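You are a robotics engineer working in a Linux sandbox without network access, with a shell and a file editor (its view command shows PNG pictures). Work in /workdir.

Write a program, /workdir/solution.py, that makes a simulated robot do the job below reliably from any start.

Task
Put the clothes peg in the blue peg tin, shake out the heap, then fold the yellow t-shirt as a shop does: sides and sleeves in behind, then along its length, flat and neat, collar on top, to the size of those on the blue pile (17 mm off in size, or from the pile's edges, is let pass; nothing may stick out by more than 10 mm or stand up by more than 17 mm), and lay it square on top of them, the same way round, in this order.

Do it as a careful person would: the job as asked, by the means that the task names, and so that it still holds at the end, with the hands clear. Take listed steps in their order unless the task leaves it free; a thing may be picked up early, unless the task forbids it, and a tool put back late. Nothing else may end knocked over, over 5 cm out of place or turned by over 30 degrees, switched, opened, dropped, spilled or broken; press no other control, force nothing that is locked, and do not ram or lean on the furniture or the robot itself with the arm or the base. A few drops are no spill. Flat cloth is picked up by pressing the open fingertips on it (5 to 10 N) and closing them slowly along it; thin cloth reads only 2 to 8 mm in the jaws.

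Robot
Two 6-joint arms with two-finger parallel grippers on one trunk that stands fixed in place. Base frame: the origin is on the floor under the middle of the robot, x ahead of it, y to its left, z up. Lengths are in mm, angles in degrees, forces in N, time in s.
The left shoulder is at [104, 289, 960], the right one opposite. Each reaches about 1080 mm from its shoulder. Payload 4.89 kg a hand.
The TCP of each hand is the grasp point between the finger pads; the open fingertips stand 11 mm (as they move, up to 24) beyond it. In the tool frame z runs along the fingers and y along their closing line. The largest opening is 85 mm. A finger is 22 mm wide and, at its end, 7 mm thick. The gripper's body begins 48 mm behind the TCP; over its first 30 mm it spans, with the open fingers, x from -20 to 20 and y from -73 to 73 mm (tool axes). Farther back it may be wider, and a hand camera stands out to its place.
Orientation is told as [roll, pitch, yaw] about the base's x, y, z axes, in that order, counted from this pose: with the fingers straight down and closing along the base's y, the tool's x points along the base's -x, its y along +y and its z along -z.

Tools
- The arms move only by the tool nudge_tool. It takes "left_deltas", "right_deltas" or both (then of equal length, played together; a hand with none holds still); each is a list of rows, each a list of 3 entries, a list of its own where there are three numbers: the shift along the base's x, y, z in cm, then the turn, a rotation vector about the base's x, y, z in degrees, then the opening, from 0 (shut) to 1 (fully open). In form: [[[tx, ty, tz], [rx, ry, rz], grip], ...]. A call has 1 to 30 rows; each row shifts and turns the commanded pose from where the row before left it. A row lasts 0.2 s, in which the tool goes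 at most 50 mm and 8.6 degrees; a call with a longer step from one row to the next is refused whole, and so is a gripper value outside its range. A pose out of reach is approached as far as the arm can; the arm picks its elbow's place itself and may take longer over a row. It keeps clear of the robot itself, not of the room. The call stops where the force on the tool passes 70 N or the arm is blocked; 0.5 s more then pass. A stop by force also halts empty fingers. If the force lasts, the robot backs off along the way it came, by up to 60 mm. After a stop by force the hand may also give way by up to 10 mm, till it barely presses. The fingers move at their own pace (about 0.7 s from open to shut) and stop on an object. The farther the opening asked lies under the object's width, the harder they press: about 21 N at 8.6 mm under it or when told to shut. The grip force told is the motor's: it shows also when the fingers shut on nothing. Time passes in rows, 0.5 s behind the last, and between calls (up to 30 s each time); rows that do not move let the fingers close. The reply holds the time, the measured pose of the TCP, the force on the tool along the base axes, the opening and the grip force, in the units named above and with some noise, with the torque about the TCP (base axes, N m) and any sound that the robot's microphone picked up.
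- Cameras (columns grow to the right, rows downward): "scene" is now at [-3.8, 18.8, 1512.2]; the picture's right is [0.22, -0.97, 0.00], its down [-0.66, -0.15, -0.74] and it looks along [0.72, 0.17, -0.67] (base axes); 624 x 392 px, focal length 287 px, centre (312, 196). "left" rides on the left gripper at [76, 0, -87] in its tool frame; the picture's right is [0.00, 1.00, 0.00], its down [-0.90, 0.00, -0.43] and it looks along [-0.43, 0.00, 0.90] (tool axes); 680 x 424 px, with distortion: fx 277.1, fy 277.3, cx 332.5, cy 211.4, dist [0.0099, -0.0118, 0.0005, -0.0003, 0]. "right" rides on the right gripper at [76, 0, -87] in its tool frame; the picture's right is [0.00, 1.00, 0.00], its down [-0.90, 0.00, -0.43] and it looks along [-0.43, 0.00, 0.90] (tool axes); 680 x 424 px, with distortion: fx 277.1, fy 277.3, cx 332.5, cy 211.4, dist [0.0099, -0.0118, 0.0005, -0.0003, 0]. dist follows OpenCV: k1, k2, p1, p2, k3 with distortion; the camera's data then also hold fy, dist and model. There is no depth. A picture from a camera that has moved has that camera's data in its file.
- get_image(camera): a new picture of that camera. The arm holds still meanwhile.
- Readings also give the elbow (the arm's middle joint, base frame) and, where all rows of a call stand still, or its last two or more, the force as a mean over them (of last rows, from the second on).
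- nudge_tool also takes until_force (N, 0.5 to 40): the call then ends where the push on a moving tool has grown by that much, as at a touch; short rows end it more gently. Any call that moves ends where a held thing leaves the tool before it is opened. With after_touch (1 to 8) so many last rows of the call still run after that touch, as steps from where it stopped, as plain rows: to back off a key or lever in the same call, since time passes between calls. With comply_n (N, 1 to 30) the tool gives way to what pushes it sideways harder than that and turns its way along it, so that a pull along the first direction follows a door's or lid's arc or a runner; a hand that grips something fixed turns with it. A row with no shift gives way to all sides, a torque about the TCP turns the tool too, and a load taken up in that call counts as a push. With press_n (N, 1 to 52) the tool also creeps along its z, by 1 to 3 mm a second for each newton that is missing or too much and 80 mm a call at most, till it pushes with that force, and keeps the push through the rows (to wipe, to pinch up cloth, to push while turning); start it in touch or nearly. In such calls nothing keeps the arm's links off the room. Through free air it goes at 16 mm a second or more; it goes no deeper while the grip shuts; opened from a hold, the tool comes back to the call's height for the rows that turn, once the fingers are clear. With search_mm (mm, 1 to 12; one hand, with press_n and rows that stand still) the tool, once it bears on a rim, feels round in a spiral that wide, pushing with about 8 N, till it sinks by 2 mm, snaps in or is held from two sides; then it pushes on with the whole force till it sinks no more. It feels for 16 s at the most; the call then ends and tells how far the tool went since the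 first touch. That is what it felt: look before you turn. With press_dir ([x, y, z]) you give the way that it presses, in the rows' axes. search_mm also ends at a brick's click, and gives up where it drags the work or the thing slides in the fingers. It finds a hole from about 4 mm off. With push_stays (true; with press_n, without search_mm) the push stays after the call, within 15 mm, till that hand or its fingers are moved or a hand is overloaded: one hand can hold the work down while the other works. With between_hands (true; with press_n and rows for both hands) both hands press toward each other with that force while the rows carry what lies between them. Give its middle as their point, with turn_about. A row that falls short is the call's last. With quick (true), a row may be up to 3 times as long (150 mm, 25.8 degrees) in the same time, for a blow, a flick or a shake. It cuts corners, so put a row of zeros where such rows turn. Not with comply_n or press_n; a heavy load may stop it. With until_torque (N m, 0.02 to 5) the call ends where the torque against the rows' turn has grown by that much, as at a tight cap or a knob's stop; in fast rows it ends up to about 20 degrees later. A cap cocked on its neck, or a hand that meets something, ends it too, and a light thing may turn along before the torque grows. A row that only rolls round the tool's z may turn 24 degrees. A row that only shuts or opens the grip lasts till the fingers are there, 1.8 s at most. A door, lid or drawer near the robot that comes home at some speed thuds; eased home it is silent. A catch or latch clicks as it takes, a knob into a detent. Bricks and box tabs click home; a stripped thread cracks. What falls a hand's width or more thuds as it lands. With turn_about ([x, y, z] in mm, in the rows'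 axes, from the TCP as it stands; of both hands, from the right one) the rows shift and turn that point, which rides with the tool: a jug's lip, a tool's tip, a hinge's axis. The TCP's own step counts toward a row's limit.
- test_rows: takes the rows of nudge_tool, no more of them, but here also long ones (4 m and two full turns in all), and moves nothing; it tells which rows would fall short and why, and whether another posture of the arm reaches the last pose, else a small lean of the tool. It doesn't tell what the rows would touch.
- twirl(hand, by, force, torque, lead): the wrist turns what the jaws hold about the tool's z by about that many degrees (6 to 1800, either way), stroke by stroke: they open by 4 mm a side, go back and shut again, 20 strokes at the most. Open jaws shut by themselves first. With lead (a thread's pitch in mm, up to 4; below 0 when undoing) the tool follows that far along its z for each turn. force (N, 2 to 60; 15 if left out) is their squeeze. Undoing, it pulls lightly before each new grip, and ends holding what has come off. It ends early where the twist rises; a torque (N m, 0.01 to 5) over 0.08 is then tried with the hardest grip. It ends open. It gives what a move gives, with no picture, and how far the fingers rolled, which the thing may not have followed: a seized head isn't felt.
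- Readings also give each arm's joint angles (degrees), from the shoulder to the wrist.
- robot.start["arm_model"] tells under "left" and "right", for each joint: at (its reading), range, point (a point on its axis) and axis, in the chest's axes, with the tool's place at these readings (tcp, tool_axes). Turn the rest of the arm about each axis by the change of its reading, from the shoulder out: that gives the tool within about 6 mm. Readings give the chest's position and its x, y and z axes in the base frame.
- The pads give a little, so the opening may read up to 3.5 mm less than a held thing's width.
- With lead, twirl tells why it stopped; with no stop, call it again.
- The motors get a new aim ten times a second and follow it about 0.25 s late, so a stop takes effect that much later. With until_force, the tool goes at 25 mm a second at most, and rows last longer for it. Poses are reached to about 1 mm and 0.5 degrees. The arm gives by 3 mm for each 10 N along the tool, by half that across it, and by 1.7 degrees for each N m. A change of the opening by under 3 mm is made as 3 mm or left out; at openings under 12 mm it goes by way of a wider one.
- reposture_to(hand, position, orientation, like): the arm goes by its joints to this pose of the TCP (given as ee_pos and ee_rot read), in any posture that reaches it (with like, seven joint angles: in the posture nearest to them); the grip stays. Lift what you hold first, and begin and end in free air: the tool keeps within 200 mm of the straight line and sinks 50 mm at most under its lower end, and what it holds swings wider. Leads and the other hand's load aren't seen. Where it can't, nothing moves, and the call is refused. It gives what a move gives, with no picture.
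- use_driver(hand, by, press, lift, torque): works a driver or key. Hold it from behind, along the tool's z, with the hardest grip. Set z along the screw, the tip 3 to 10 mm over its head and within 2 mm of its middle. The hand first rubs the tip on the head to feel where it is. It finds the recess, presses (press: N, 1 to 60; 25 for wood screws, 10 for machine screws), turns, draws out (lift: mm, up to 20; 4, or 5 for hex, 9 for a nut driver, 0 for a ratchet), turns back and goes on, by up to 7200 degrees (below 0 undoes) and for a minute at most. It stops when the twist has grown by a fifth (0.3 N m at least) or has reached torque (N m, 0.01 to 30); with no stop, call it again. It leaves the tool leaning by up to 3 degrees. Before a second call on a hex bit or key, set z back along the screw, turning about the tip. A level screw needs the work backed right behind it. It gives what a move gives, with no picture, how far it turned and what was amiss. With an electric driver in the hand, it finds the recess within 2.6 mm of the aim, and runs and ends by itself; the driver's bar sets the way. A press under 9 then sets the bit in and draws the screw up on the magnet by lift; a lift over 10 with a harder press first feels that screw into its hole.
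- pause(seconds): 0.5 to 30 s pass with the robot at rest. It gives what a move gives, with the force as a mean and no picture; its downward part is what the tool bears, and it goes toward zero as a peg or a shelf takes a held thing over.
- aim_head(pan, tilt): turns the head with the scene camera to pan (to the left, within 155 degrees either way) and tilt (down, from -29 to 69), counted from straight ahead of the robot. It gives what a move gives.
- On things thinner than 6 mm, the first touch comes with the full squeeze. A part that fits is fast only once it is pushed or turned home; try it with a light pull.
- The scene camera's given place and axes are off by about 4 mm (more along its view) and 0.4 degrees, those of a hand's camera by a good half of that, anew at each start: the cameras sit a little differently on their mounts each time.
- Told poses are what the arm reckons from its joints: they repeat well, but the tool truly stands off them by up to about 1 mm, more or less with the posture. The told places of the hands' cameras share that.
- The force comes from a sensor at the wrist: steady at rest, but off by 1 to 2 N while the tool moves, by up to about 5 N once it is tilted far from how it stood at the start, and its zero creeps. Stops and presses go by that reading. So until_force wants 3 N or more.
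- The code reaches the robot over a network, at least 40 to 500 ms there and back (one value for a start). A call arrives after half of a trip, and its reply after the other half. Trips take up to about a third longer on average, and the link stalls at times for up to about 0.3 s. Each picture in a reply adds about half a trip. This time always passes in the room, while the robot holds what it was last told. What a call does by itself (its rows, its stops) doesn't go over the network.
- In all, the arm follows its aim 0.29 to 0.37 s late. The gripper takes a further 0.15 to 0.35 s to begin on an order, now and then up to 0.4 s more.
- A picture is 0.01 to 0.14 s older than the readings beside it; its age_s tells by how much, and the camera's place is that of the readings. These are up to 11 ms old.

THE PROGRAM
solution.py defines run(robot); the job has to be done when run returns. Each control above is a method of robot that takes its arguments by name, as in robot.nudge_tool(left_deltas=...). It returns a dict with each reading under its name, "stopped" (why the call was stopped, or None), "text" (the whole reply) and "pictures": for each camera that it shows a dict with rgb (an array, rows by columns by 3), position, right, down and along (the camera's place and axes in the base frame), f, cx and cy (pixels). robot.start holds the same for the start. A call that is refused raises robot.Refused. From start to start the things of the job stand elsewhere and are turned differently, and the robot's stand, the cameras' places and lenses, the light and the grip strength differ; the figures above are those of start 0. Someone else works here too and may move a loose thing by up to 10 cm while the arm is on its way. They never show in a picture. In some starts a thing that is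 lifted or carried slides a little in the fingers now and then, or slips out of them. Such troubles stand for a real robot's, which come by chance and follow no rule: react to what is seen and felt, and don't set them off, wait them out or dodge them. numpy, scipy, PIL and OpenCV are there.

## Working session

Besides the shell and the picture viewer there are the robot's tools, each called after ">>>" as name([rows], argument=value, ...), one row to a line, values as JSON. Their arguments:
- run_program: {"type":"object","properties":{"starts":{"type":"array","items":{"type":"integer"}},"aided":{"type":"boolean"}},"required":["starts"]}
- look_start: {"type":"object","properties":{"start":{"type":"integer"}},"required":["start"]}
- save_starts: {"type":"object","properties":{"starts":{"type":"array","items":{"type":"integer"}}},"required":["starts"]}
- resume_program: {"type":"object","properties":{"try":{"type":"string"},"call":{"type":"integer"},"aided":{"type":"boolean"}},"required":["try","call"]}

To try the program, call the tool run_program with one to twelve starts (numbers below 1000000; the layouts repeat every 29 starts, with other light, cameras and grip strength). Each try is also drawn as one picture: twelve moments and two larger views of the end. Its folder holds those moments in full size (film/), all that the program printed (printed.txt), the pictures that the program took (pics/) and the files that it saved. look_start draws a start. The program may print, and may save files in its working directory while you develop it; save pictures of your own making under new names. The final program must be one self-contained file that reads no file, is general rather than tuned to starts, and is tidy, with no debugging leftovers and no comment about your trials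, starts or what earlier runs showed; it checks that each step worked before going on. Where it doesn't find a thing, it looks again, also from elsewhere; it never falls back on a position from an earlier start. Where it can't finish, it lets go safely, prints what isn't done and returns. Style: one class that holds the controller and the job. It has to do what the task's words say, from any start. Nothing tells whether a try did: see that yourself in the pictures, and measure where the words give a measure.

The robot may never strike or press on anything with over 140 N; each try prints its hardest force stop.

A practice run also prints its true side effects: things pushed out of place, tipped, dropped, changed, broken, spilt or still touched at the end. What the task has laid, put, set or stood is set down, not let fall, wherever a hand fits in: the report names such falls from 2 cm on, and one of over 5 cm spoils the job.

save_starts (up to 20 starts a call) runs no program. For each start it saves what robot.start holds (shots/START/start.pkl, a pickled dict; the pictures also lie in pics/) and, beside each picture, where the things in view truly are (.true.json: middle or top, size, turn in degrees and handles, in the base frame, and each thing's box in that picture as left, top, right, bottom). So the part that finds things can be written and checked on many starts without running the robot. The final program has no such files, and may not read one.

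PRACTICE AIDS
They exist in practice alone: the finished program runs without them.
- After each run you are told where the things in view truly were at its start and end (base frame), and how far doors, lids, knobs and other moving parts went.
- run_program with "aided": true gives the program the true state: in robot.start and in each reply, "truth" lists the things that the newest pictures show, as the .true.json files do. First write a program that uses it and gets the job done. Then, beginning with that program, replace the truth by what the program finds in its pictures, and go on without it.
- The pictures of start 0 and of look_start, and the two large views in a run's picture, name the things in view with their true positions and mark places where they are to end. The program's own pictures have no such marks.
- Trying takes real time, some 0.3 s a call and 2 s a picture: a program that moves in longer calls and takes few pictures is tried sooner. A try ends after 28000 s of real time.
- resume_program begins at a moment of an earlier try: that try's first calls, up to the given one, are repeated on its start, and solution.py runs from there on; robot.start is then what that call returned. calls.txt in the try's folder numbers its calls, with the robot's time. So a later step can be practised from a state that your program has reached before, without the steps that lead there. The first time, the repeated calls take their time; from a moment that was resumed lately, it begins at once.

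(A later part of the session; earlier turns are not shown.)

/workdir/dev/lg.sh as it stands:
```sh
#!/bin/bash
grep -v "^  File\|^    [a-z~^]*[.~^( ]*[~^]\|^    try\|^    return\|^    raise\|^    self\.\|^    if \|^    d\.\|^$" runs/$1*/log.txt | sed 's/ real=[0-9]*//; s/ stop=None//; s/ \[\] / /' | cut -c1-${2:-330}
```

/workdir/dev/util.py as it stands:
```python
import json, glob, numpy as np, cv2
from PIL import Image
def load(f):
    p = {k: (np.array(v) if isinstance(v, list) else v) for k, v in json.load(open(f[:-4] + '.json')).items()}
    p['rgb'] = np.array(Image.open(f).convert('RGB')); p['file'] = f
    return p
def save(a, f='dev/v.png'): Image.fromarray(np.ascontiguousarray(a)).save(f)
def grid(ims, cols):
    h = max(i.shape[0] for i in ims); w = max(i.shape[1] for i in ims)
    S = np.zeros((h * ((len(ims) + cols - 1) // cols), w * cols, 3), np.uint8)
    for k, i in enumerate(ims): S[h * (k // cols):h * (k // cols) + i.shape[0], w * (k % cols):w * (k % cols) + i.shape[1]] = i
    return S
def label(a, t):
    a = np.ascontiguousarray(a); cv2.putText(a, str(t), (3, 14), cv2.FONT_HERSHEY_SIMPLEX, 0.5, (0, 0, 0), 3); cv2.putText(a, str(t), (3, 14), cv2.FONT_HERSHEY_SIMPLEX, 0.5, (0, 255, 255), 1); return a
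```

```bash
cd /workdir && bash dev/lg.sh 032 130 | head -330
```

```text
runs/032_start1/log.txt:start 1
runs/032_start1/log.txt:== stow_peg {} t=0
runs/032_start1/log.txt:n=1 t=2.2 rows=[7] L [857.0, 469.1, 1023.9] F[-0.2, -0.2, 0.5] o=85.1 R [556.1, -70.6, 1045.0] F[-0.2, -0.
runs/032_start1/log.txt:    TRUTH 2 {'camera': 'left'} {'corners': [[712.0, 105.0, 744.0], [861.0, -63.0, 748.0], [911.0, 10.0, 74
runs/032_start1/log.txt:    see_peg_and_tin -> [[[788.3, 419.5], 16.31, 71.42, 171.57], [[916.0, 543.0], 91.0, 125.0, 180.0]]
runs/032_start1/log.txt:== take_peg [[[788.3, 419.5], 16.31, 71.42, 171.57]] {} t=2
runs/032_start1/log.txt:n=3 t=4.4 rows=[5] L [788.3, 418.9, 834.0] F[0.3, 0.0, 0.4] o=85.1 R [556.1, -70.3, 1044.9] F[0.0, -0.3, -
runs/032_start1/log.txt:    see_peg_and_tin -> [[[789.6, 420.2], 15.96, 73.9, 169.11], None]
runs/032_start1/log.txt:n=5 t=6.6 rows=[2] L [789.4, 420.5, 781.3] F[0.1, 0.4, 0.3] o=43.1 R [556.1, -70.3, 1044.9] F[-0.3, 0.3, -
runs/032_start1/log.txt:n=6 t=8.8 rows=[8] ['until_force'] stop=stopped in row 7 (left hand): the force on the tool changed by as 
runs/032_start1/log.txt:n=7 t=10.7 rows=[2] L [789.4, 420.2, 766.9] F[0.3, 0.1, 1.4] o=14.3 R [556.1, -70.3, 1045.0] F[-0.1, -0.1,
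runs/032_start1/log.txt:== set_peg_down [[[916.0, 543.0], 91.0, 125.0, 180.0]] {} t=10
runs/032_start1/log.txt:n=8 t=12.9 rows=[6] L [915.4, 542.5, 874.2] F[-0.2, -0.1, 0.1] o=14.3 R [556.2, -70.2, 1044.9] F[-0.6, -0.
runs/032_start1/log.txt:n=9 t=14.2 rows=[2] L [915.8, 542.4, 809.8] F[0.4, 0.0, 0.6] o=14.3 R [556.1, -70.3, 1045.0] F[-0.3, -0.2,
runs/032_start1/log.txt:n=10 t=17.3 rows=[12] ['until_force'] stop=stopped in row 12 (left hand): the force on the tool changed by
runs/032_start1/log.txt:n=11 t=18.9 rows=[2] L [915.4, 542.5, 772.9] F[-0.3, -0.2, 0.3] o=31.9 R [556.1, -70.3, 1044.9] F[-0.2, -0
runs/032_start1/log.txt:n=12 t=21.2 rows=[7] L [857.9, 470.3, 1022.9] F[0.6, 0.8, 0.1] o=84.8 R [556.2, -70.1, 1044.8] F[-0.1, -0.
runs/032_start1/log.txt:    see_peg_and_tin -> [[[915.0, 544.0], 13.0, 67.0, 180.0], [[916.0, 543.0], 91.0, 125.0, 180.0]]
runs/032_start1/log.txt:== find_pile {} t=21
runs/032_start1/log.txt:n=14 t=23.8 rows=[7] L [857.6, 469.9, 1024.1] F[0.3, 0.1, 0.6] o=84.8 R [737.2, -290.8, 1113.7] F[-0.7, 0.
runs/032_start1/log.txt:    -> [830.9, -382.0, -14.6]
runs/032_start1/log.txt:n=16 t=26.2 rows=[6] L [857.5, 470.2, 1023.9] F[0.3, -0.5, -0.1] o=84.8 R [657.1, -60.1, 1133.3] F[-0.3, -
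runs/032_start1/log.txt:n=19 t=29.8 rows=[5, 5] L [827.4, 250.0, 1063.8] F[0.3, 0.8, 0.0] o=84.8 R [787.8, -130.6, 1064.0] F[-0.1,
runs/032_start1/log.txt:    find_hem -> [[[711.6, 107.5], [862.6, -60.4]], 19.69]
runs/032_start1/log.txt:    flat_frame -> None
runs/032_start1/log.txt:    find_frame -> [[886.7, 92.9, 32.7], 0.41]
runs/032_start1/log.txt:== shake_out ['#'] {} t=29
runs/032_start1/log.txt:    loose_end -> [[863.5, -33.1], -84.74]
runs/032_start1/log.txt:n=22 t=34.0 rows=[12] L [560.1, 309.8, 980.7] F[2.4, 2.3, 1.8] o=84.8 R [787.7, -130.2, 1064.0] F[-0.4, -0
runs/032_start1/log.txt:    choose_pinch -> {'right': [863.5, -33.1, 742.0, 5.3, 0.0, 0.0]}
runs/032_start1/log.txt:n=23 t=36.7 rows=[9] L [560.5, 310.2, 980.4] F[2.0, 2.6, 1.2] o=84.8 R [864.0, -33.5, 768.6] F[-1.6, -0.3,
runs/032_start1/log.txt:n=24 t=38.7 rows=[3] ['press_n', 'press_dir'] L [560.3, 310.2, 980.4] F[1.9, 2.4, 1.2] o=84.8 R [864.4, -3
runs/032_start1/log.txt:n=25 t=42.6 rows=[15] L [560.5, 310.2, 980.3] F[2.2, 2.5, 1.2] o=84.8 R [762.6, 62.4, 1392.6] F[-1.0, 0.8,
runs/032_start1/log.txt:n=26 t=44.9 rows=[7] ['quick'] L [560.5, 310.3, 980.3] F[1.9, 2.8, 0.9] o=84.8 R [762.7, 62.7, 1393.1] F[-
runs/032_start1/log.txt:    lowest_point -> [828.1, 123.2, 944.0]
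runs/032_start1/log.txt:n=29 t=47.4 rows=[5] L [751.6, 199.1, 973.4] F[2.2, 3.1, 1.5] o=84.8 R [762.1, 62.6, 1392.5] F[-0.4, 1.0, 
runs/032_start1/log.txt:    lowest_point -> [815.0, 127.0, 944.0]
runs/032_start1/log.txt:n=32 t=53.0 rows=[5] L [817.1, 124.8, 961.3] F[1.8, 2.8, 1.9] o=1.7 R [762.3, 62.4, 1392.3] F[-1.1, 0.9, 1
runs/032_start1/log.txt:n=33 t=55.6 rows=[9, 9] L [837.4, 344.7, 1101.9] F[1.3, 0.4, -0.5] o=1.7 R [837.5, -116.3, 1100.0] F[-0.7,
runs/032_start1/log.txt:n=34 t=56.7 rows=[1, 1] L [838.2, 351.0, 1101.2] F[1.2, -1.3, -0.1] o=1.7 R [837.3, -122.0, 1100.7] F[-0.5
runs/032_start1/log.txt:n=35 t=61.6 rows=[20, 20] ['quick'] L [838.1, 341.3, 1102.4] F[1.4, 1.1, 0.4] o=1.7 R [837.4, -112.4, 1100
runs/032_start1/log.txt:n=36 t=67.7 rows=[21, 21] L [645.8, 329.9, 784.2] F[0.5, 0.6, 0.6] o=38.9 R [645.8, -102.3, 782.2] F[-0.1,
runs/032_start1/log.txt:n=37 t=70.3 rows=[9, 9] L [692.4, 309.6, 1133.3] F[0.8, 0.3, -0.2] o=85.1 R [656.8, 29.2, 1131.2] F[-0.3, 
runs/032_start1/log.txt:    TRUTH 38 {'camera': 'left'} {'corners': [[610.0, -123.0, 759.0], [906.0, -69.0, 742.0], [918.0, 245.0,
runs/032_start1/log.txt:    find_hem -> [[[905.0, -62.5], [919.6, 244.6]], 3.44]
runs/032_start1/log.txt:    flat_frame -> None
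runs/032_start1/log.txt:    find_frame -> [[597.4, 69.4, -180.6], 0.44]
runs/032_start1/log.txt:== lay_by_hem ['#', [[905.0, -62.5], [919.6, 244.6]], np.False_] {} t=70
runs/032_start1/log.txt:    choose_pinch -> {'left': [897.6, 229.0, 741.0, 87.3, 0.0, 0.0], 'right': [886.4, -37.2, 741.6, 87.3, -
runs/032_start1/log.txt:n=40 t=75.3 rows=[15, 15] L [897.8, 228.9, 766.4] F[0.5, 0.4, 1.1] o=33.6 R [886.6, -38.9, 766.6] F[-0.6, 
runs/032_start1/log.txt:n=41 t=81.5 rows=[3, 3] ['press_n', 'press_dir'] L [898.4, 229.2, 766.5] F[0.0, 0.9, 6.4] o=3.6 R [886.5, 
runs/032_start1/log.txt:n=42 t=84.8 rows=[11, 11] L [779.3, 265.5, 1191.7] F[0.9, 1.7, 0.0] o=3.1 R [770.6, 10.1, 1191.4] F[-0.6, 
runs/032_start1/log.txt:n=43 t=85.9 rows=[1, 1] L [780.4, 271.1, 1191.1] F[1.4, 0.9, 0.3] o=3.1 R [770.6, 4.1, 1191.1] F[-0.7, 0.8
runs/032_start1/log.txt:n=44 t=86.9 rows=[1, 1] L [780.7, 277.2, 1190.8] F[0.9, 0.8, 0.7] o=3.1 R [771.1, -1.9, 1191.0] F[-0.7, 0.
runs/032_start1/log.txt:n=45 t=88.0 rows=[1, 1] L [781.3, 283.0, 1190.5] F[0.9, 0.9, 0.6] o=3.1 R [770.4, -7.9, 1190.7] F[-0.7, 1.
runs/032_start1/log.txt:n=46 t=89.1 rows=[1, 1] L [781.6, 288.8, 1191.6] F[1.0, 0.0, 0.7] o=3.1 R [770.0, -13.9, 1190.8] F[-0.4, 2
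runs/032_start1/log.txt:n=47 t=91.3 rows=[7, 7] ['quick'] L [780.6, 286.2, 1191.2] F[0.7, 0.5, 0.5] o=3.1 R [769.7, -11.4, 1191.2]
runs/032_start1/log.txt:    print_faces_head -> False
runs/032_start1/log.txt:n=49 t=98.9 rows=[30, 30] L [931.7, 144.2, 999.1] F[-0.5, 0.2, 0.6] o=3.1 R [648.1, 139.4, 1000.2] F[0.8, 
runs/032_start1/log.txt:n=50 t=102.5 rows=[11, 11] L [933.3, 375.1, 780.8] F[0.8, 0.4, 0.2] o=38.1 R [646.8, 366.9, 780.0] F[-0.5,
runs/032_start1/log.txt:n=51 t=105.9 rows=[12, 12] L [691.8, 310.0, 1130.6] F[1.1, 1.2, -0.3] o=84.8 R [657.5, 29.1, 1131.0] F[-0.
runs/032_start1/log.txt:    TRUTH 52 {'camera': 'left'} {'corners': [[645.0, 373.0, 753.0], [569.0, 79.0, 745.0], [987.0, 60.0, 74
runs/032_start1/log.txt:    find_hem -> [[[962.4, 391.5], [644.9, 378.9]], 3.69]
runs/032_start1/log.txt:    flat_frame -> None
runs/032_start1/log.txt:    find_frame -> [[800.7, -19.4, -87.8], 0.82]
runs/032_start1/log.txt:== lay_by_shoulders ['#', [800.7, -19.4, -87.8], np.True_] {} t=105
runs/032_start1/log.txt:    choose_pinch -> {'left': [932.1, 47.2, 742.9, 2.2, -12.0, -0.5], 'right': [682.6, 33.2, 742.3, 2.2, -8
runs/032_start1/log.txt:n=54 t=110.4 rows=[13, 13] L [926.6, 46.5, 768.2] F[-0.4, 1.0, 6.7] o=34.7 R [680.0, 32.0, 766.5] F[-1.1, 
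runs/032_start1/log.txt:n=55 t=116.7 rows=[3, 3] ['press_n', 'press_dir'] L [927.1, 47.3, 769.2] F[-0.2, 1.0, 7.4] o=6.4 R [680.3,
runs/032_start1/log.txt:n=56 t=120.5 rows=[15, 15] L [841.0, 236.6, 1162.9] F[0.8, 1.1, 0.2] o=3.9 R [712.9, 37.8, 1161.8] F[-0.8,
runs/032_start1/log.txt:n=57 t=121.6 rows=[1, 1] L [843.9, 240.9, 1162.8] F[0.2, 1.3, 0.6] o=3.9 R [709.4, 33.1, 1161.5] F[-0.5, 0
runs/032_start1/log.txt:n=58 t=122.7 rows=[1, 1] L [847.9, 245.3, 1162.8] F[0.5, 0.7, 1.2] o=3.9 R [706.4, 28.7, 1162.4] F[0.3, 0.
runs/032_start1/log.txt:n=59 t=123.7 rows=[1, 1] L [851.0, 250.4, 1163.2] F[0.4, 0.4, 0.3] o=3.9 R [703.0, 23.6, 1161.7] F[0.4, 1.
runs/032_start1/log.txt:n=60 t=125.9 rows=[7, 7] ['quick'] L [849.5, 248.1, 1162.8] F[0.5, 1.4, 0.7] o=3.9 R [704.2, 26.3, 1162.3]
runs/032_start1/log.txt:    print_faces_head -> True
runs/032_start1/log.txt:n=62 t=133.5 rows=[30, 30] L [918.4, 41.7, 803.7] F[-0.2, 1.4, -0.3] o=3.9 R [662.1, 36.3, 803.5] F[-0.3, 
runs/032_start1/log.txt:n=63 t=135.3 rows=[2, 2] L [918.4, 18.2, 781.9] F[0.8, 0.9, 0.1] o=38.9 R [662.4, 11.3, 781.4] F[-0.1, 0.3
runs/032_start1/log.txt:n=64 t=138.8 rows=[12, 12] L [690.9, 309.6, 1131.9] F[-0.3, -0.2, 0.0] o=85.1 R [655.8, 28.5, 1130.8] F[0.
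runs/032_start1/log.txt:    TRUTH 65 {'camera': 'left'} {'corners': [[649.0, 378.0, 755.0], [619.0, 12.0, 748.0], [973.0, 9.0, 747
runs/032_start1/log.txt:    find_hem -> [[[953.5, 377.6], [649.6, 382.2]], 2.87]
runs/032_start1/log.txt:    flat_frame -> None
runs/032_start1/log.txt:    find_frame -> [[788.3, -31.6, -79.9], 0.5]
runs/032_start1/log.txt:== lay_by_hem ['#', [[953.5, 377.6], [649.6, 382.2]], np.True_] {} t=138
runs/032_start1/log.txt:    choose_pinch -> {'left': [939.5, 359.4, 741.6, -0.9, -4.0, 0.1], 'right': [671.1, 365.9, 744.7, 44.1, 
runs/032_start1/log.txt:n=67 t=143.2 rows=[13, 13] L [936.6, 358.8, 766.0] F[0.6, 0.0, 2.9] o=33.9 R [662.9, 357.8, 767.6] F[-0.8,
runs/032_start1/log.txt:n=68 t=149.5 rows=[3, 3] ['press_n', 'press_dir'] L [936.9, 358.2, 766.7] F[-0.3, -1.4, 6.8] o=5.3 R [664.
runs/032_start1/log.txt:n=69 t=153.4 rows=[15, 15] L [845.0, 244.2, 1191.1] F[0.6, 1.7, 0.4] o=3.1 R [706.1, 31.3, 1190.7] F[-1.0,
runs/032_start1/log.txt:n=70 t=154.5 rows=[1, 1] L [848.6, 249.7, 1190.9] F[0.5, 1.3, 0.2] o=3.1 R [703.0, 26.9, 1190.4] F[-0.6, 0
runs/032_start1/log.txt:n=71 t=155.5 rows=[1, 1] L [852.2, 254.0, 1190.9] F[0.7, 1.3, 0.6] o=3.1 R [699.4, 22.0, 1190.7] F[-0.7, 0
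runs/032_start1/log.txt:n=72 t=156.6 rows=[1, 1] L [855.2, 259.0, 1190.7] F[0.4, 0.3, -0.1] o=3.1 R [696.4, 17.6, 1190.9] F[-0.3, 
runs/032_start1/log.txt:n=73 t=157.7 rows=[1, 1] L [858.4, 263.6, 1191.5] F[-0.6, 0.3, 0.7] o=3.1 R [693.1, 12.2, 1190.8] F[1.2, 1
runs/032_start1/log.txt:n=74 t=159.9 rows=[7, 7] ['quick'] L [857.0, 261.6, 1191.3] F[0.6, 0.4, 0.5] o=3.1 R [694.6, 15.0, 1191.2]
runs/032_start1/log.txt:    print_faces_head -> False
runs/032_start1/log.txt:n=76 t=167.3 rows=[30, 30] L [933.4, 168.3, 978.6] F[-1.3, 0.6, 0.2] o=3.1 R [647.9, 164.4, 977.8] F[0.7, 
runs/032_start1/log.txt:n=77 t=170.7 rows=[10, 10] L [934.5, 376.1, 780.9] F[0.8, 0.5, 0.5] o=38.1 R [646.1, 368.8, 779.8] F[-0.7,
runs/032_start1/log.txt:n=78 t=174.0 rows=[12, 12] L [691.4, 311.2, 1130.5] F[0.7, 0.9, -0.5] o=84.8 R [656.4, 30.9, 1130.5] F[-0.
runs/032_start1/log.txt:    TRUTH 79 {'camera': 'left'} {'corners': [[642.0, 392.0, 761.0], [611.0, 35.0, 747.0], [976.0, 40.0, 75
runs/032_start1/log.txt:    find_hem -> [[[952.0, 386.2], [640.7, 396.3]], 4.65]
runs/032_start1/log.txt:    flat_frame -> [788.4, -26.8, -88.5]
runs/032_start1/log.txt:== fold_first_side [[788.4, -26.8, -88.5], [[952.0, 386.2], [640.7, 396.3]]] {} t=174
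runs/032_start1/log.txt:    choose_pinch -> {'left': [692.2, 374.7, 741.0, 88.1, 0.0, 0.0], 'right': [684.1, 20.6, 741.0, 88.1, 0.
runs/032_start1/log.txt:n=81 t=179.4 rows=[15, 15] L [693.0, 375.8, 764.7] F[0.5, 0.0, 7.6] o=43.7 R [683.5, 21.1, 764.6] F[-1.6, 
runs/032_start1/log.txt:n=82 t=182.5 rows=[3, 3] ['press_n', 'press_dir'] L [692.9, 375.7, 767.3] F[0.9, 0.4, 6.7] o=3.9 R [683.6,
runs/032_start1/log.txt:n=83 t=185.4 rows=[10, 10] L [780.0, 307.9, 1139.0] F[0.7, 1.0, 0.0] o=3.9 R [773.8, -32.7, 1138.4] F[-0.6
runs/032_start1/log.txt:n=84 t=186.4 rows=[1, 1] L [780.4, 313.7, 1138.8] F[0.9, 1.3, 0.1] o=3.9 R [773.2, -38.9, 1138.5] F[-0.5, 
runs/032_start1/log.txt:n=85 t=187.5 rows=[1, 1] L [781.1, 319.9, 1139.0] F[0.2, 0.9, 0.5] o=3.9 R [773.2, -44.5, 1138.5] F[-1.0, 
runs/032_start1/log.txt:n=86 t=188.6 rows=[1, 1] L [780.7, 325.4, 1138.4] F[0.7, 0.2, 0.6] o=3.9 R [773.5, -50.5, 1138.8] F[-0.3, 
runs/032_start1/log.txt:n=87 t=189.6 rows=[1, 1] L [780.9, 330.9, 1138.2] F[0.7, -1.8, 0.7] o=3.9 R [772.6, -56.0, 1138.1] F[-0.3,
runs/032_start1/log.txt:n=88 t=191.9 rows=[7, 7] ['quick'] L [780.8, 328.5, 1139.2] F[0.8, -1.3, 0.6] o=3.9 R [772.8, -53.5, 1138.
runs/032_start1/log.txt:n=89 t=199.0 rows=[30, 30] L [953.9, 201.2, 1007.2] F[-1.7, 0.3, 0.3] o=3.6 R [587.2, 198.0, 1006.6] F[1.8
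runs/032_start1/log.txt:n=90 t=202.4 rows=[13, 13] L [951.7, -37.0, 774.8] F[-1.3, 2.2, 1.1] o=3.6 R [586.4, -45.5, 777.2] F[1.6, 
runs/032_start1/log.txt:n=91 t=204.3 rows=[3, 3] L [951.7, -55.7, 822.8] F[0.5, 1.5, -0.4] o=21.6 R [585.7, -65.7, 826.6] F[0.0, -
runs/032_start1/log.txt:== see_one_side_folded {} t=204
runs/032_start1/log.txt:== see_strip [[1]] {} t=204
runs/032_start1/log.txt:n=92 t=207.4 rows=[11, 11] L [776.3, 220.6, 1092.5] F[0.2, 0.5, -0.2] o=85.1 R [677.3, -0.7, 1092.3] F[-0.
runs/032_start1/log.txt:    TRUTH 93 {'camera': 'left'} {'corners': [[567.0, -61.0, 754.0], [977.0, -63.0, 748.0], [990.0, 172.0, 
runs/032_start1/log.txt:    EXPECT a side is not folded straight [8.0, (-5.5, 1.5)]
runs/032_start1/log.txt:    -> ['#', [551.3, 20.3, 179.9]]
runs/032_start1/log.txt:    EXPECT the open side does not lie flat [(155.5, 159.5), 247.96]
runs/032_start1/log.txt:    -> ['#', [551.3, 20.3, 179.9]]
runs/032_start1/log.txt:== fold_second_side ['#', [551.3, 20.3, 179.9]] {} t=207
runs/032_start1/log.txt:    choose_pinch -> {'left': [983.2, 158.0, 744.7, -0.1, -24.0, 0.1], 'right': [701.9, 244.1, 744.7, 14.9,
runs/032_start1/log.txt:n=95 t=211.3 rows=[11, 11] L [972.4, 159.2, 767.7] F[1.5, 1.1, 2.5] o=33.9 R [692.2, 241.2, 767.8] F[-0.7,
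runs/032_start1/log.txt:n=96 t=214.2 rows=[3, 3] ['press_n', 'press_dir'] L [972.7, 158.4, 768.1] F[1.1, 0.3, 6.8] o=2.8 R [692.5,
runs/032_start1/log.txt:n=97 t=218.2 rows=[16, 16] L [965.6, 85.5, 774.8] F[0.1, 1.6, 2.2] o=2.8 R [682.8, -4.1, 783.4] F[-0.4, 0.
runs/032_start1/log.txt:n=98 t=220.3 rows=[4, 4] L [964.9, 48.9, 816.8] F[1.0, 1.6, 0.4] o=20.7 R [682.9, -40.3, 824.9] F[-0.2, 0.
runs/032_start1/log.txt:== see_strip [[1, -1]] {} t=220
runs/032_start1/log.txt:n=99 t=223.1 rows=[9, 9] L [777.3, 220.8, 1092.3] F[0.0, 0.4, 0.2] o=84.8 R [677.1, -0.6, 1092.7] F[-0.6, 
runs/032_start1/log.txt:    TRUTH 100 {'camera': 'left'} {'corners': [[581.0, 121.0, 748.0], [575.0, -56.0, 753.0], [981.0, -44.0,
runs/032_start1/log.txt:    EXPECT a side is not folded straight [16.5, (-10.5, 1.0), (-6.0, 2.5)]
runs/032_start1/log.txt:    -> ['#', [552.3, 21.6, 181.5]]
runs/032_start1/log.txt:== fold_length ['#', [552.3, 21.6, 181.5]] {} t=223
runs/032_start1/log.txt:n=102 t=228.4 rows=[18, 18] L [497.3, 99.9, 729.2] F[1.4, 2.3, 2.7] o=84.8 R [503.8, -52.8, 734.1] F[-0.8,
runs/032_start1/log.txt:n=103 t=231.7 rows=[12, 12] L [577.1, 100.0, 791.7] F[1.8, 1.6, 2.1] o=84.8 R [581.1, -51.0, 791.3] F[-0.6
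runs/032_start1/log.txt:n=105 t=233.8 rows=[1, 1] L [577.1, 98.9, 791.8] F[1.6, 1.7, 2.1] o=2.0 R [581.0, -51.6, 791.3] F[-0.7, 0.
runs/032_start1/log.txt:n=107 t=240.6 rows=[28, 28] L [898.7, 107.7, 788.1] F[0.5, 0.4, 0.0] o=2.0 R [900.1, -42.6, 788.1] F[-0.6,
< truncated lines 137-197 >
...62 t=362.6 rows=[21, 21] L [643.9, 338.2, 780.3] F[1.2, 0.9, 0.3] o=38.1 R [644.1, -110.7, 782.0] F[-0.
runs/032_start1/log.txt:n=163 t=365.3 rows=[9, 9] L [691.1, 309.4, 1130.2] F[0.2, 0.8, -0.3] o=85.1 R [655.5, 29.5, 1131.6] F[-0.4
runs/032_start1/log.txt:    TRUTH 164 {'camera': 'left'} {'corners': [[633.0, 356.0, 749.0], [644.0, -131.0, 749.0], [656.0, -137.
runs/032_start1/log.txt:    find_hem -> [[[839.3, 140.0], [667.2, 351.3]], 7.35]
runs/032_start1/log.txt:    flat_frame -> None
runs/032_start1/log.txt:    find_frame -> [[754.9, 252.3, 37.4], 0.5]
runs/032_start1/log.txt:== lay_by_hem ['#', [[839.3, 140.0], [667.2, 351.3]], np.False_] {} t=365
runs/032_start1/log.txt:    choose_pinch -> {'left': [656.7, 326.4, 741.0, 129.2, -0.0, 0.0], 'right': [815.5, 149.1, 742.9, 69.2,
runs/032_start1/log.txt:n=166 t=371.3 rows=[21, 21] L [655.5, 326.0, 767.2] F[0.1, 0.5, 10.0] o=34.4 R [811.6, 145.0, 767.6] F[-0.
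runs/032_start1/log.txt:n=167 t=377.6 rows=[3, 3] ['press_n', 'press_dir'] L [655.5, 325.5, 768.9] F[1.0, -0.1, 7.0] o=7.3 R [812.
runs/032_start1/log.txt:n=168 t=380.9 rows=[12, 12] L [738.3, 244.5, 1191.9] F[1.1, 2.2, -0.3] o=6.7 R [813.3, 30.6, 1191.1] F[-0.
runs/032_start1/log.txt:n=169 t=381.9 rows=[1, 1] L [736.5, 250.2, 1191.9] F[1.2, 1.1, 0.5] o=6.7 R [815.7, 25.6, 1191.5] F[-1.0, 
runs/032_start1/log.txt:n=170 t=383.1 rows=[1, 1] L [734.0, 255.9, 1192.2] F[1.5, 0.7, 0.4] o=6.7 R [817.4, 20.2, 1191.0] F[-1.7, 
runs/032_start1/log.txt:n=171 t=385.4 rows=[7, 7] ['quick'] L [735.0, 253.0, 1192.4] F[1.4, 1.2, 0.0] o=6.7 R [816.5, 22.9, 1191.8
runs/032_start1/log.txt:    print_faces_head -> False
runs/032_start1/log.txt:n=173 t=392.9 rows=[30, 30] L [899.8, -26.4, 1153.0] F[0.5, 2.0, -0.1] o=6.4 R [674.3, -37.6, 1155.9] F[-0
runs/032_start1/log.txt:n=174 t=398.1 rows=[19, 19] L [906.8, 375.8, 781.6] F[0.6, 0.6, 0.7] o=38.4 R [672.4, 366.5, 779.3] F[-0.7
runs/032_start1/log.txt:n=175 t=401.7 rows=[12, 12] L [691.6, 310.2, 1131.3] F[0.7, 0.4, 0.4] o=85.1 R [657.6, 29.2, 1130.8] F[-1.
runs/032_start1/log.txt:    TRUTH 176 {'camera': 'left'} {'corners': [[647.0, 394.0, 751.0], [654.0, 98.0, 746.0], [913.0, 262.0, 
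runs/032_start1/log.txt:    find_hem -> [[[953.7, 389.9], [650.1, 400.3]], 7.12]
runs/032_start1/log.txt:    flat_frame -> None
runs/032_start1/log.txt:    find_frame -> [[844.2, 221.1, -38.7], 0.47]
runs/032_start1/log.txt:== lay_by_hem ['#', [[953.7, 389.9], [650.1, 400.3]], np.False_] {} t=401
runs/032_start1/log.txt:    choose_pinch -> {'left': [927.7, 382.9, 741.0, -1.9, 0.0, -0.0], 'right': [672.7, 384.5, 745.2, 43.1, 
runs/032_start1/log.txt:n=178 t=406.1 rows=[13, 13] L [927.7, 382.8, 769.3] F[-2.1, -0.5, 10.5] o=34.4 R [663.9, 377.1, 769.7] F[-
runs/032_start1/log.txt:n=179 t=408.1 rows=[3, 3] ['press_n', 'press_dir'] L [928.0, 382.8, 770.8] F[1.2, -0.1, 7.3] o=5.3 R [665.
runs/032_start1/log.txt:n=180 t=412.1 rows=[15, 15] L [840.1, 238.8, 1191.8] F[-0.1, 1.7, 0.0] o=4.8 R [710.4, 35.7, 1191.8] F[-1.
runs/032_start1/log.txt:n=181 t=413.2 rows=[1, 1] L [844.0, 243.6, 1191.8] F[0.4, 1.6, 0.1] o=4.8 R [707.0, 30.8, 1191.7] F[-0.5, 
runs/032_start1/log.txt:n=182 t=414.2 rows=[1, 1] L [847.1, 249.0, 1191.9] F[0.4, 1.8, 0.4] o=4.8 R [703.2, 26.2, 1191.6] F[-1.3, 
runs/032_start1/log.txt:n=183 t=415.3 rows=[1, 1] L [850.6, 253.7, 1191.9] F[0.2, 1.1, -0.2] o=4.8 R [700.2, 21.7, 1191.5] F[-0.3,
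runs/032_start1/log.txt:n=184 t=416.4 rows=[1, 1] L [853.9, 258.7, 1192.1] F[-0.7, -0.2, 0.3] o=4.8 R [697.8, 16.6, 1191.6] F[-0.4
runs/032_start1/log.txt:n=185 t=418.6 rows=[7, 7] ['quick'] L [852.2, 256.1, 1192.1] F[-0.3, 0.9, 0.7] o=4.8 R [698.6, 19.3, 1191.
runs/032_start1/log.txt:    print_faces_head -> False
runs/032_start1/log.txt:n=187 t=426.0 rows=[30, 30] L [924.3, 120.9, 1022.3] F[-0.5, 1.4, 0.7] o=4.8 R [654.2, 116.2, 1022.4] F[0.
runs/032_start1/log.txt:n=188 t=429.8 rows=[12, 12] L [926.9, 375.6, 781.3] F[0.6, 0.4, 0.7] o=38.9 R [654.5, 366.6, 780.5] F[-0.9
runs/032_start1/log.txt:n=189 t=433.1 rows=[12, 12] L [690.5, 310.8, 1131.5] F[0.1, 1.1, -0.3] o=85.1 R [657.3, 28.9, 1131.4] F[-1
runs/032_start1/log.txt:    TRUTH 190 {'camera': 'left'} {'corners': [[644.0, 383.0, 748.0], [646.0, 76.0, 745.0], [913.0, 245.0, 
runs/032_start1/log.txt:    find_hem -> [[[952.5, 380.1], [638.0, 373.3]], 9.34]
runs/032_start1/log.txt:    flat_frame -> None
runs/032_start1/log.txt:    find_frame -> [[761.0, 109.1, -59.5], 0.52]
runs/032_start1/log.txt:== shake_out ['#'] {} t=433
runs/032_start1/log.txt:    loose_end -> [[664.8, 371.5], 147.58]
runs/032_start1/log.txt:n=192 t=437.5 rows=[12] L [691.0, 310.5, 1131.7] F[0.3, 0.6, -0.1] o=85.1 R [559.9, -150.6, 978.3] F[-1.1,
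runs/032_start1/log.txt:    choose_pinch -> {'left': [664.8, 371.5, 742.0, 57.6, 0.0, 0.0]}
runs/032_start1/log.txt:n=193 t=440.6 rows=[11] L [663.1, 372.1, 767.5] F[0.2, 0.0, 7.1] o=34.4 R [560.1, -150.6, 978.3] F[-1.2, 0
runs/032_start1/log.txt:n=194 t=444.0 rows=[3] ['press_n', 'press_dir'] L [663.8, 371.9, 768.9] F[1.6, -0.4, 7.4] o=3.9 R [560.1, 
runs/032_start1/log.txt:n=195 t=449.1 rows=[21] L [761.8, 97.0, 1394.4] F[2.2, 3.2, 0.4] o=3.1 R [560.3, -150.6, 978.1] F[-0.8, 0.
runs/032_start1/log.txt:n=196 t=451.4 rows=[7] ['quick'] L [762.1, 97.4, 1394.0] F[1.6, 2.7, 1.3] o=3.1 R [560.2, -150.5, 978.2] F
runs/032_start1/log.txt:    lowest_point -> [832.8, 28.0, 950.0]
runs/032_start1/log.txt:n=199 t=454.0 rows=[5] L [761.8, 97.1, 1393.9] F[1.7, 2.4, 1.1] o=3.1 R [756.1, -48.8, 977.5] F[-0.6, 0.1,
runs/032_start1/log.txt:    lowest_point -> [826.5, 26.2, 956.0]
runs/032_start1/log.txt:n=202 t=462.0 rows=[6] L [761.9, 96.9, 1393.9] F[2.2, 2.8, 1.0] o=3.1 R [828.3, 27.0, 971.5] F[-0.9, 0.2, 
runs/032_start1/log.txt:n=203 t=465.1 rows=[11, 11] L [836.8, 340.5, 1101.7] F[1.3, 2.2, 0.3] o=3.1 R [837.4, -111.5, 1100.0] F[-1
runs/032_start1/log.txt:n=204 t=466.1 rows=[1, 1] L [837.3, 346.6, 1101.8] F[1.1, 1.5, 0.2] o=3.1 R [837.8, -117.4, 1099.6] F[-1.3
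runs/032_start1/log.txt:n=205 t=467.2 rows=[1, 1] L [836.6, 353.3, 1101.7] F[0.7, 1.3, 0.4] o=3.1 R [837.5, -123.8, 1099.8] F[-0.5
runs/032_start1/log.txt:n=206 t=468.3 rows=[1, 1] L [836.7, 358.7, 1101.6] F[0.9, 0.6, 0.3] o=3.1 R [838.1, -129.1, 1100.5] F[-1.3
runs/032_start1/log.txt:n=207 t=473.1 rows=[20, 20] ['quick'] L [837.0, 349.2, 1102.2] F[0.9, 1.7, -0.1] o=3.1 R [837.9, -119.8, 1
runs/032_start1/log.txt:n=208 t=478.9 rows=[21, 21] L [644.3, 337.5, 783.5] F[0.7, 0.7, 0.1] o=38.4 R [645.3, -109.5, 781.6] F[-0.
runs/032_start1/log.txt:n=209 t=481.5 rows=[9, 9] L [691.0, 309.9, 1133.7] F[0.1, 0.7, -0.5] o=85.1 R [657.0, 29.3, 1130.9] F[-0.8
runs/032_start1/log.txt:    TRUTH 210 {'camera': 'left'} {'corners': [[624.0, 352.0, 742.0], [637.0, -128.0, 744.0], [852.0, -44.0
runs/032_start1/log.txt:    find_hem -> [[[913.4, 44.0], [950.7, 268.8]], 10.15]
runs/032_start1/log.txt:    flat_frame -> None
runs/032_start1/log.txt:    find_frame -> [[882.1, 2.2, -38.8], 0.84]
runs/032_start1/log.txt:== lay_by_shoulders ['#', [882.1, 2.2, -38.8], np.False_] {} t=481
runs/032_start1/log.txt:    choose_pinch -> {'left': [916.1, 135.3, 741.0, 51.2, 0.0, 0.0], 'right': [760.2, -60.1, 741.0, 51.2, 0
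runs/032_start1/log.txt:n=212 t=485.8 rows=[12, 12] L [914.9, 135.1, 766.1] F[0.6, 0.9, 1.0] o=33.9 R [760.1, -61.0, 765.7] F[-1.5
runs/032_start1/log.txt:n=213 t=492.1 rows=[3, 3] ['press_n', 'press_dir'] L [915.2, 135.0, 766.4] F[0.8, 1.3, 6.6] o=5.3 R [760.3
runs/032_start1/log.txt:n=214 t=495.8 rows=[10, 10] L [841.1, 236.4, 1162.1] F[0.5, 1.4, 0.7] o=3.1 R [713.2, 38.1, 1163.2] F[-1.3
runs/032_start1/log.txt:n=215 t=497.8 rows=[1, 1] L [844.0, 241.5, 1162.5] F[0.8, 1.6, 0.8] o=3.1 R [708.8, 33.6, 1162.9] F[-0.8, 
runs/032_start1/log.txt:n=216 t=498.9 rows=[1, 1] L [847.7, 246.2, 1161.7] F[-0.1, 0.6, 0.4] o=3.1 R [705.8, 29.0, 1163.1] F[-0.2,
runs/032_start1/log.txt:n=217 t=500.1 rows=[1, 1] L [850.5, 250.5, 1161.8] F[-0.8, -0.1, 0.2] o=3.1 R [702.6, 23.8, 1162.9] F[0.2,
runs/032_start1/log.txt:n=218 t=502.4 rows=[7, 7] ['quick'] L [848.8, 248.5, 1161.7] F[0.2, 0.7, 1.0] o=3.1 R [703.7, 26.5, 1163.2
runs/032_start1/log.txt:    print_faces_head -> False
runs/032_start1/log.txt:n=220 t=510.6 rows=[30, 30] L [918.6, 296.7, 826.1] F[-0.4, 0.7, 0.6] o=3.1 R [663.9, 292.0, 828.3] F[0.1,
runs/032_start1/log.txt:n=221 t=513.6 rows=[3, 3] L [919.0, 345.8, 781.1] F[0.4, 0.9, 0.1] o=38.1 R [661.1, 340.1, 780.8] F[-1.1, 
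runs/032_start1/log.txt:n=222 t=516.6 rows=[11, 11] L [691.8, 310.9, 1131.0] F[0.6, 0.7, -0.6] o=84.8 R [657.0, 28.4, 1131.6] F[-0
runs/032_start1/log.txt:    TRUTH 223 {'camera': 'left'} {'corners': [[568.0, 311.0, 740.0], [648.0, 13.0, 742.0], [951.0, 36.0, 7
runs/032_start1/log.txt:    find_hem -> [[[740.1, 421.3], [565.6, 312.8]], 13.33]
runs/032_start1/log.txt:    flat_frame -> None
runs/032_start1/log.txt:    find_frame -> [[790.6, 422.7, 89.4], 0.79]
runs/032_start1/log.txt:== lay_by_shoulders ['#', [790.6, 422.7, 89.4], np.True_] {} t=516
runs/032_start1/log.txt:    choose_pinch -> {'left': [920.9, 359.8, 741.6, -0.6, -4.0, 0.0], 'right': [672.3, 367.0, 745.8, 14.4, 
runs/032_start1/log.txt:n=225 t=521.4 rows=[13, 13] L [919.1, 360.7, 765.7] F[-0.2, 0.9, 2.6] o=33.9 R [659.7, 363.5, 767.5] F[-2.
runs/032_start1/log.txt:n=226 t=527.6 rows=[3, 3] ['press_n', 'press_dir'] L [919.4, 360.2, 766.6] F[-0.1, -1.1, 7.4] o=2.5 R [660
runs/032_start1/log.txt:n=227 t=532.1 rows=[17, 17] L [840.5, 236.4, 1163.8] F[0.8, 1.2, 0.8] o=2.5 R [712.5, 39.1, 1162.3] F[-1.4
runs/032_start1/log.txt:n=228 t=533.2 rows=[1, 1] L [844.3, 241.3, 1163.1] F[0.1, 1.1, 0.3] o=2.5 R [709.1, 34.4, 1162.1] F[-0.7, 
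runs/032_start1/log.txt:n=229 t=534.2 rows=[1, 1] L [847.8, 245.9, 1162.9] F[0.8, 1.3, 0.9] o=2.5 R [706.1, 28.9, 1162.2] F[-1.2, 
runs/032_start1/log.txt:n=230 t=535.5 rows=[1, 1] L [850.9, 250.5, 1163.0] F[0.0, 1.3, 0.7] o=2.5 R [702.6, 24.7, 1162.1] F[-0.6, 
runs/032_start1/log.txt:n=231 t=536.5 rows=[1, 1] L [854.2, 255.9, 1162.9] F[-0.2, -0.7, 0.0] o=2.5 R [699.9, 19.6, 1162.3] F[0.3,
runs/032_start1/log.txt:n=232 t=538.8 rows=[7, 7] ['quick'] L [852.5, 253.3, 1163.2] F[0.5, 0.1, 0.7] o=2.5 R [701.1, 22.4, 1162.1
runs/032_start1/log.txt:    print_faces_head -> False
runs/032_start1/log.txt:n=234 t=546.1 rows=[30, 30] L [924.0, 272.4, 850.9] F[-0.9, 0.4, 0.3] o=2.5 R [657.7, 267.8, 848.8] F[-0.2
runs/032_start1/log.txt:n=235 t=548.4 rows=[4, 4] L [924.2, 346.0, 782.5] F[0.7, 1.1, 0.4] o=38.4 R [656.1, 340.2, 780.7] F[-0.9, 
runs/032_start1/log.txt:n=236 t=551.5 rows=[11, 11] L [692.5, 310.4, 1132.3] F[0.0, 0.5, -0.3] o=85.1 R [657.1, 29.7, 1131.1] F[-1
runs/032_start1/log.txt:    TRUTH 237 {'camera': 'left'} {'corners': [[591.0, 322.0, 747.0], [654.0, -29.0, 742.0], [962.0, -11.0,
runs/032_start1/log.txt:    find_hem -> [[[655.2, -26.7], [961.3, -9.8]], 3.14]
runs/032_start1/log.txt:    flat_frame -> None
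runs/032_start1/log.txt:    find_frame -> [[784.4, 414.7, 92.1], 0.88]
runs/032_start1/log.txt:== lay_by_hem ['#', [[655.2, -26.7], [961.3, -9.8]], np.True_] {} t=551
runs/032_start1/log.txt:    choose_pinch -> {'left': [672.2, -5.7, 741.0, 18.2, 0.0, 0.0], 'right': [945.5, 18.1, 746.3, 78.2, -7.
runs/032_start1/log.txt:n=239 t=556.4 rows=[15, 15] L [671.5, -5.3, 766.1] F[0.7, -0.1, 2.4] o=33.9 R [943.3, 4.3, 767.3] F[-2.2, 
runs/032_start1/log.txt:n=240 t=562.6 rows=[3, 3] ['press_n', 'press_dir'] L [672.4, -5.6, 766.6] F[-0.3, 0.8, 7.1] o=5.6 R [942.7
runs/032_start1/log.txt:n=241 t=567.8 rows=[21, 21] L [730.9, 262.8, 1193.2] F[0.8, 1.9, 0.5] o=3.1 R [819.6, 13.5, 1193.0] F[-1.1
runs/032_start1/log.txt:n=242 t=568.8 rows=[1, 1] L [729.6, 268.2, 1193.1] F[1.4, 1.5, 0.5] o=3.1 R [821.8, 8.3, 1192.7] F[-1.2, 0
runs/032_start1/log.txt:n=243 t=569.9 rows=[1, 1] L [726.7, 273.4, 1192.6] F[1.0, 0.5, 1.2] o=3.1 R [823.8, 2.7, 1192.3] F[-1.7, 0
runs/032_start1/log.txt:n=244 t=572.2 rows=[7, 7] ['quick'] L [728.0, 271.1, 1193.2] F[0.7, 1.3, 1.5] o=3.1 R [822.9, 4.9, 1192.6]
runs/032_start1/log.txt:    print_faces_head -> False
runs/032_start1/log.txt:n=246 t=579.7 rows=[30, 30] L [918.6, -7.1, 1141.2] F[0.6, 1.4, 0.8] o=2.8 R [655.8, -22.3, 1144.3] F[-1.1
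runs/032_start1/log.txt:n=247 t=584.8 rows=[18, 18] L [925.4, 376.0, 782.6] F[0.1, 0.4, 0.7] o=38.9 R [654.4, 367.8, 780.9] F[-0.8
runs/032_start1/log.txt:n=248 t=590.5 rows=[24, 24] L [691.2, 309.8, 1133.2] F[0.6, 1.1, 0.5] o=85.1 R [657.8, 29.3, 1132.1] F[-1.
runs/032_start1/log.txt:    TRUTH 249 {'camera': 'left'} {'corners': [[607.0, 37.0, 751.0], [978.0, 48.0, 751.0], [952.0, 393.0, 7
runs/032_start1/log.txt:    find_hem -> [[[949.2, 392.6], [646.5, 418.0]], 1.69]
runs/032_start1/log.txt:    flat_frame -> [771.6, -21.4, -93.5]
runs/032_start1/log.txt:== fold_first_side [[771.6, -21.4, -93.5], [[949.2, 392.6], [646.5, 418.0]]] {} t=590
runs/032_start1/log.txt:    choose_pinch -> {'left': [696.1, 393.7, 741.0, 85.2, 0.0, 0.0], 'right': [671.9, 34.8, 741.0, 85.2, 0.
runs/032_start1/log.txt:n=251 t=595.2 rows=[15, 15] L [695.5, 394.0, 764.4] F[-0.1, 0.1, 3.7] o=45.1 R [672.7, 33.7, 764.7] F[-1.9
runs/032_start1/log.txt:n=252 t=601.5 rows=[3, 3] ['press_n', 'press_dir'] L [695.8, 394.3, 766.5] F[-0.6, 0.1, 6.9] o=3.9 R [673.
runs/032_start1/log.txt:n=253 t=604.5 rows=[10, 10] L [786.5, 310.3, 1138.6] F[0.4, 1.3, -0.1] o=3.6 R [766.3, -36.0, 1138.5] F[-1
runs/032_start1/log.txt:n=254 t=605.5 rows=[1, 1] L [786.8, 316.1, 1138.2] F[0.6, 0.7, 0.6] o=3.6 R [766.2, -41.9, 1138.6] F[-1.3,
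runs/032_start1/log.txt:n=255 t=606.6 rows=[1, 1] L [787.7, 322.1, 1138.3] F[1.2, 0.9, 0.4] o=3.6 R [765.7, -48.1, 1138.5] F[-1.3,
runs/032_start1/log.txt:n=256 t=607.7 rows=[1, 1] L [788.1, 328.3, 1138.1] F[0.3, -0.6, 1.1] o=3.6 R [765.1, -54.2, 1138.4] F[-1.3
runs/032_start1/log.txt:n=257 t=609.9 rows=[7, 7] ['quick'] L [788.0, 325.3, 1138.6] F[0.6, 0.4, 0.8] o=3.6 R [765.3, -51.1, 1138.
runs/032_start1/log.txt:n=258 t=617.3 rows=[30, 30] L [949.2, 176.5, 986.5] F[0.5, 0.8, 0.6] o=3.6 R [586.7, 175.2, 986.8] F[-0.5,
runs/032_start1/log.txt:n=259 t=621.1 rows=[14, 14] L [944.9, -41.9, 774.5] F[0.2, 1.7, 1.5] o=3.6 R [585.0, -46.2, 777.0] F[-0.5,
runs/032_start1/log.txt:n=260 t=623.0 rows=[3, 3] L [944.4, -60.4, 823.3] F[0.5, 1.6, 0.0] o=21.6 R [585.1, -66.5, 826.7] F[-1.4, 
runs/032_start1/log.txt:== see_one_side_folded {} t=623
runs/032_start1/log.txt:== see_strip [[1]] {} t=623
runs/032_start1/log.txt:n=261 t=627.0 rows=[11, 11] L [777.2, 219.4, 1092.2] F[0.2, -0.3, -0.2] o=84.8 R [676.2, -1.4, 1092.0] F[-
runs/032_start1/log.txt:    TRUTH 262 {'camera': 'left'} {'corners': [[638.0, 274.0, 750.0], [555.0, -53.0, 742.0], [974.0, -60.0,
runs/032_start1/log.txt:    EXPECT a side is not folded straight [5.0, (-2.5, 3.5)]
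runs/032_start1/log.txt:    -> ['#', [542.1, 24.6, 180.9]]
runs/032_start1/log.txt:    EXPECT the open side does not lie flat [(156.5, 162.0), 255.8]
runs/032_start1/log.txt:    -> ['#', [542.1, 24.6, 180.9]]
runs/032_start1/log.txt:== fold_second_side ['#', [542.1, 24.6, 180.9]] {} t=627
```

```bash
cd /workdir && cat dev/lg.sh dev/pk.py dev/xb.py dev/x9.py; ls runs/032_start27/pics | tr '\n' ' '; python dev/pk.py 032 'find_pile|tidy_up' 1.5 8
```

```text
#!/bin/bash
grep -v "^  File\|^    [a-z~^]*[.~^( ]*[~^]\|^    try\|^    return\|^    raise\|^    self\.\|^    if \|^    d\.\|^$" runs/$1*/log.txt | sed 's/ real=[0-9]*//; s/ stop=None//; s/ \[\] / /' | cut -c1-${2:-330}
# packets on the table and on the pile, with truth
import sys,re; sys.path.insert(0,'/workdir')
exec(open('dev/util.py').read()); exec(open('dev/src.py').read())
rows=[]
for d in sorted(glob.glob(f'runs/{sys.argv[1]}_start*'), key=lambda f: int(re.search(r'start(\d+)', f)[1])):
    log = open(d + '/log.txt').read()
    truths = [(int(m[1]), eval(m[2])) for m in re.finditer(r"TRUTH (\d+) \{.*?\} (\{.*\})", log)]
    for f in sorted(glob.glob(d + '/look_*.npz')):
        z=np.load(f); st = str(z['stage']); n = int(f[-7:-4])
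        if not re.search(sys.argv[2], st) or n < 30: continue
        c = GRID[z['cloth']].mean(0); i, j = ((c - ORIGIN) / 2).astype(int)
        im=z['im'].astype(np.float32); im=np.clip(im*min(2.2,200/np.median(im[z['cloth']][:,0])),0,255).astype(np.uint8)
        im = np.pad(im, ((80, 80), (80, 80), (0, 0)))[i + 5:i + 165, j + 5:j + 155][::-1, ::-1]
        t = [x for k, x in truths if k <= n]
        top = t[-1]['top_z'] - (782 if c[1] < -120 else 740) if t else 0
        rows.append(label(cv2.resize(im, None, fx=float(sys.argv[3]), fy=float(sys.argv[3]), interpolation=cv2.INTER_CUBIC), f"{d.split('start')[1]} {n} {st[:4]} top {top:.0f}"))
save(grid(rows,int(sys.argv[4])))
# build an experiment for resume_program: src + tail + dev/NAME.py (defines exp(d))
import sys, subprocess
subprocess.run([sys.executable, 'dev/build.py'], check=True)
s = open('solution.py').read()
s += '''
class Start(dict):
    pass
def run(robot):
    spy = Spy(robot)
    st = dict(robot.start)
    st.setdefault('chest position', [0, 0, 960.])
    st.setdefault('arm_model', {'left': {'point': [np.array([60., 420, 0])]}, 'right': {'point': [np.array([60., -420, 0])]}})
    spy.start = st
    d = Dev(spy); d.stage = 'exp'; d.limit = 1e9
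    for h in HANDS:
        if d.opening(h) < 9: d.grip[h] = 0.
    try: exp(d)
    except Exception as e:
        say(traceback.format_exc()); print('FAILED', d.stage, repr(e)[:200])
''' + open(f'dev/{sys.argv[1]}.py').read()
open('solution.py', 'w').write(s)
compile(s, 'solution.py', 'exec')
def exp(d):
    d.edge = 589.1; d.pile = np.array([838.5, -298.8, -3.7]); d.snaps = ()
    global FUSSY_TIME
    FUSSY_TIME = 0
    d.fold_length(*d.see_both_sides_folded())
    d.snaps = ('scene', 'right')
    d.lay_on_pile(*d.see_packet_and_pile())
    d.square_up()
    d.pat_flat()
    d.square_up()
    print(d.flaws)
000_left.json 000_left.png 000_right.json 000_right.png 000_scene.json 000_scene.png 002_left.json 002_left.png 004_left.json 004_left.png 016_left.json 016_left.png 018_right.json 018_right.png 021_right.json 021_right.png 024_left.json 024_left.png 025_right.json 025_right.png 034_scene.json 034_scene.png 035_right.json 035_right.png 037_scene.json 037_scene.png 038_right.json 038_right.png 049_left.json 049_left.png 050_right.json 050_right.png 062_scene.json 062_scene.png 068_left.json 068_left.png 069_right.json 069_right.png 081_scene.json 081_scene.png 087_left.json 087_left.png 088_right.json 088_right.png 098_scene.json 098_scene.png 103_left.json 103_left.png 104_right.json 104_right.png 119_left.json 119_left.png 120_right.json 120_right.png 128_left.json 128_left.png 129_right.json 129_right.png 132_scene.json 132_scene.png 134_scene.json 134_scene.png 140_right.json 140_right.png 142_left.json 142_left.png 143_right.json 143_right.png 147_left.json 147_left.png 148_right.json 148_right.png 156_scene.json 156_scene.png 157_right.json 157_right.png 159_scene.json 159_scene.png 160_right.json 160_right.png 168_left.json 168_left.png 169_right.json 169_right.png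 179_scene.json 179_scene.png 183_left.json 183_left.png 184_right.json 184_right.png 194_scene.json 194_scene.png 198_left.json 198_left.png 199_right.json 199_right.png 208_scene.json 208_scene.png 212_left.json 212_left.png 213_right.json 213_right.png 222_scene.json 222_scene.png 226_left.json 226_left.png 227_right.json 227_right.png 240_left.json 240_left.png 241_right.json 241_right.png 248_left.json 248_left.png 249_right.json 249_right.png 253_scene.json 253_scene.png 255_scene.json 255_scene.png 260_right.json 260_right.png 262_left.json 262_left.png 263_right.json 263_right.png 267_scene.json 267_scene.png 271_scene.json 271_scene.png 275_right.json 275_right.png 279_left.json 279_left.png 280_right.json 280_right.png 282_right.json 282_right.png 289_scene.json 289_scene.png 290_left.json 290_left.png 292_scene.json 292_scene.png 293_left.json 293_left.png 300_left.json 300_left.png 301_right.json 301_right.png 310_scene.json 310_scene.png 314_left.json 314_left.png 315_right.json 315_right.png 325_scene.json 325_scene.png 329_left.json 329_left.png 330_right.json 330_right.png 336_scene.json 336_scene.png 337_left.json 337_left.png 339_scene.json 339_scene.png 340_left.json 340_left.png 
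```

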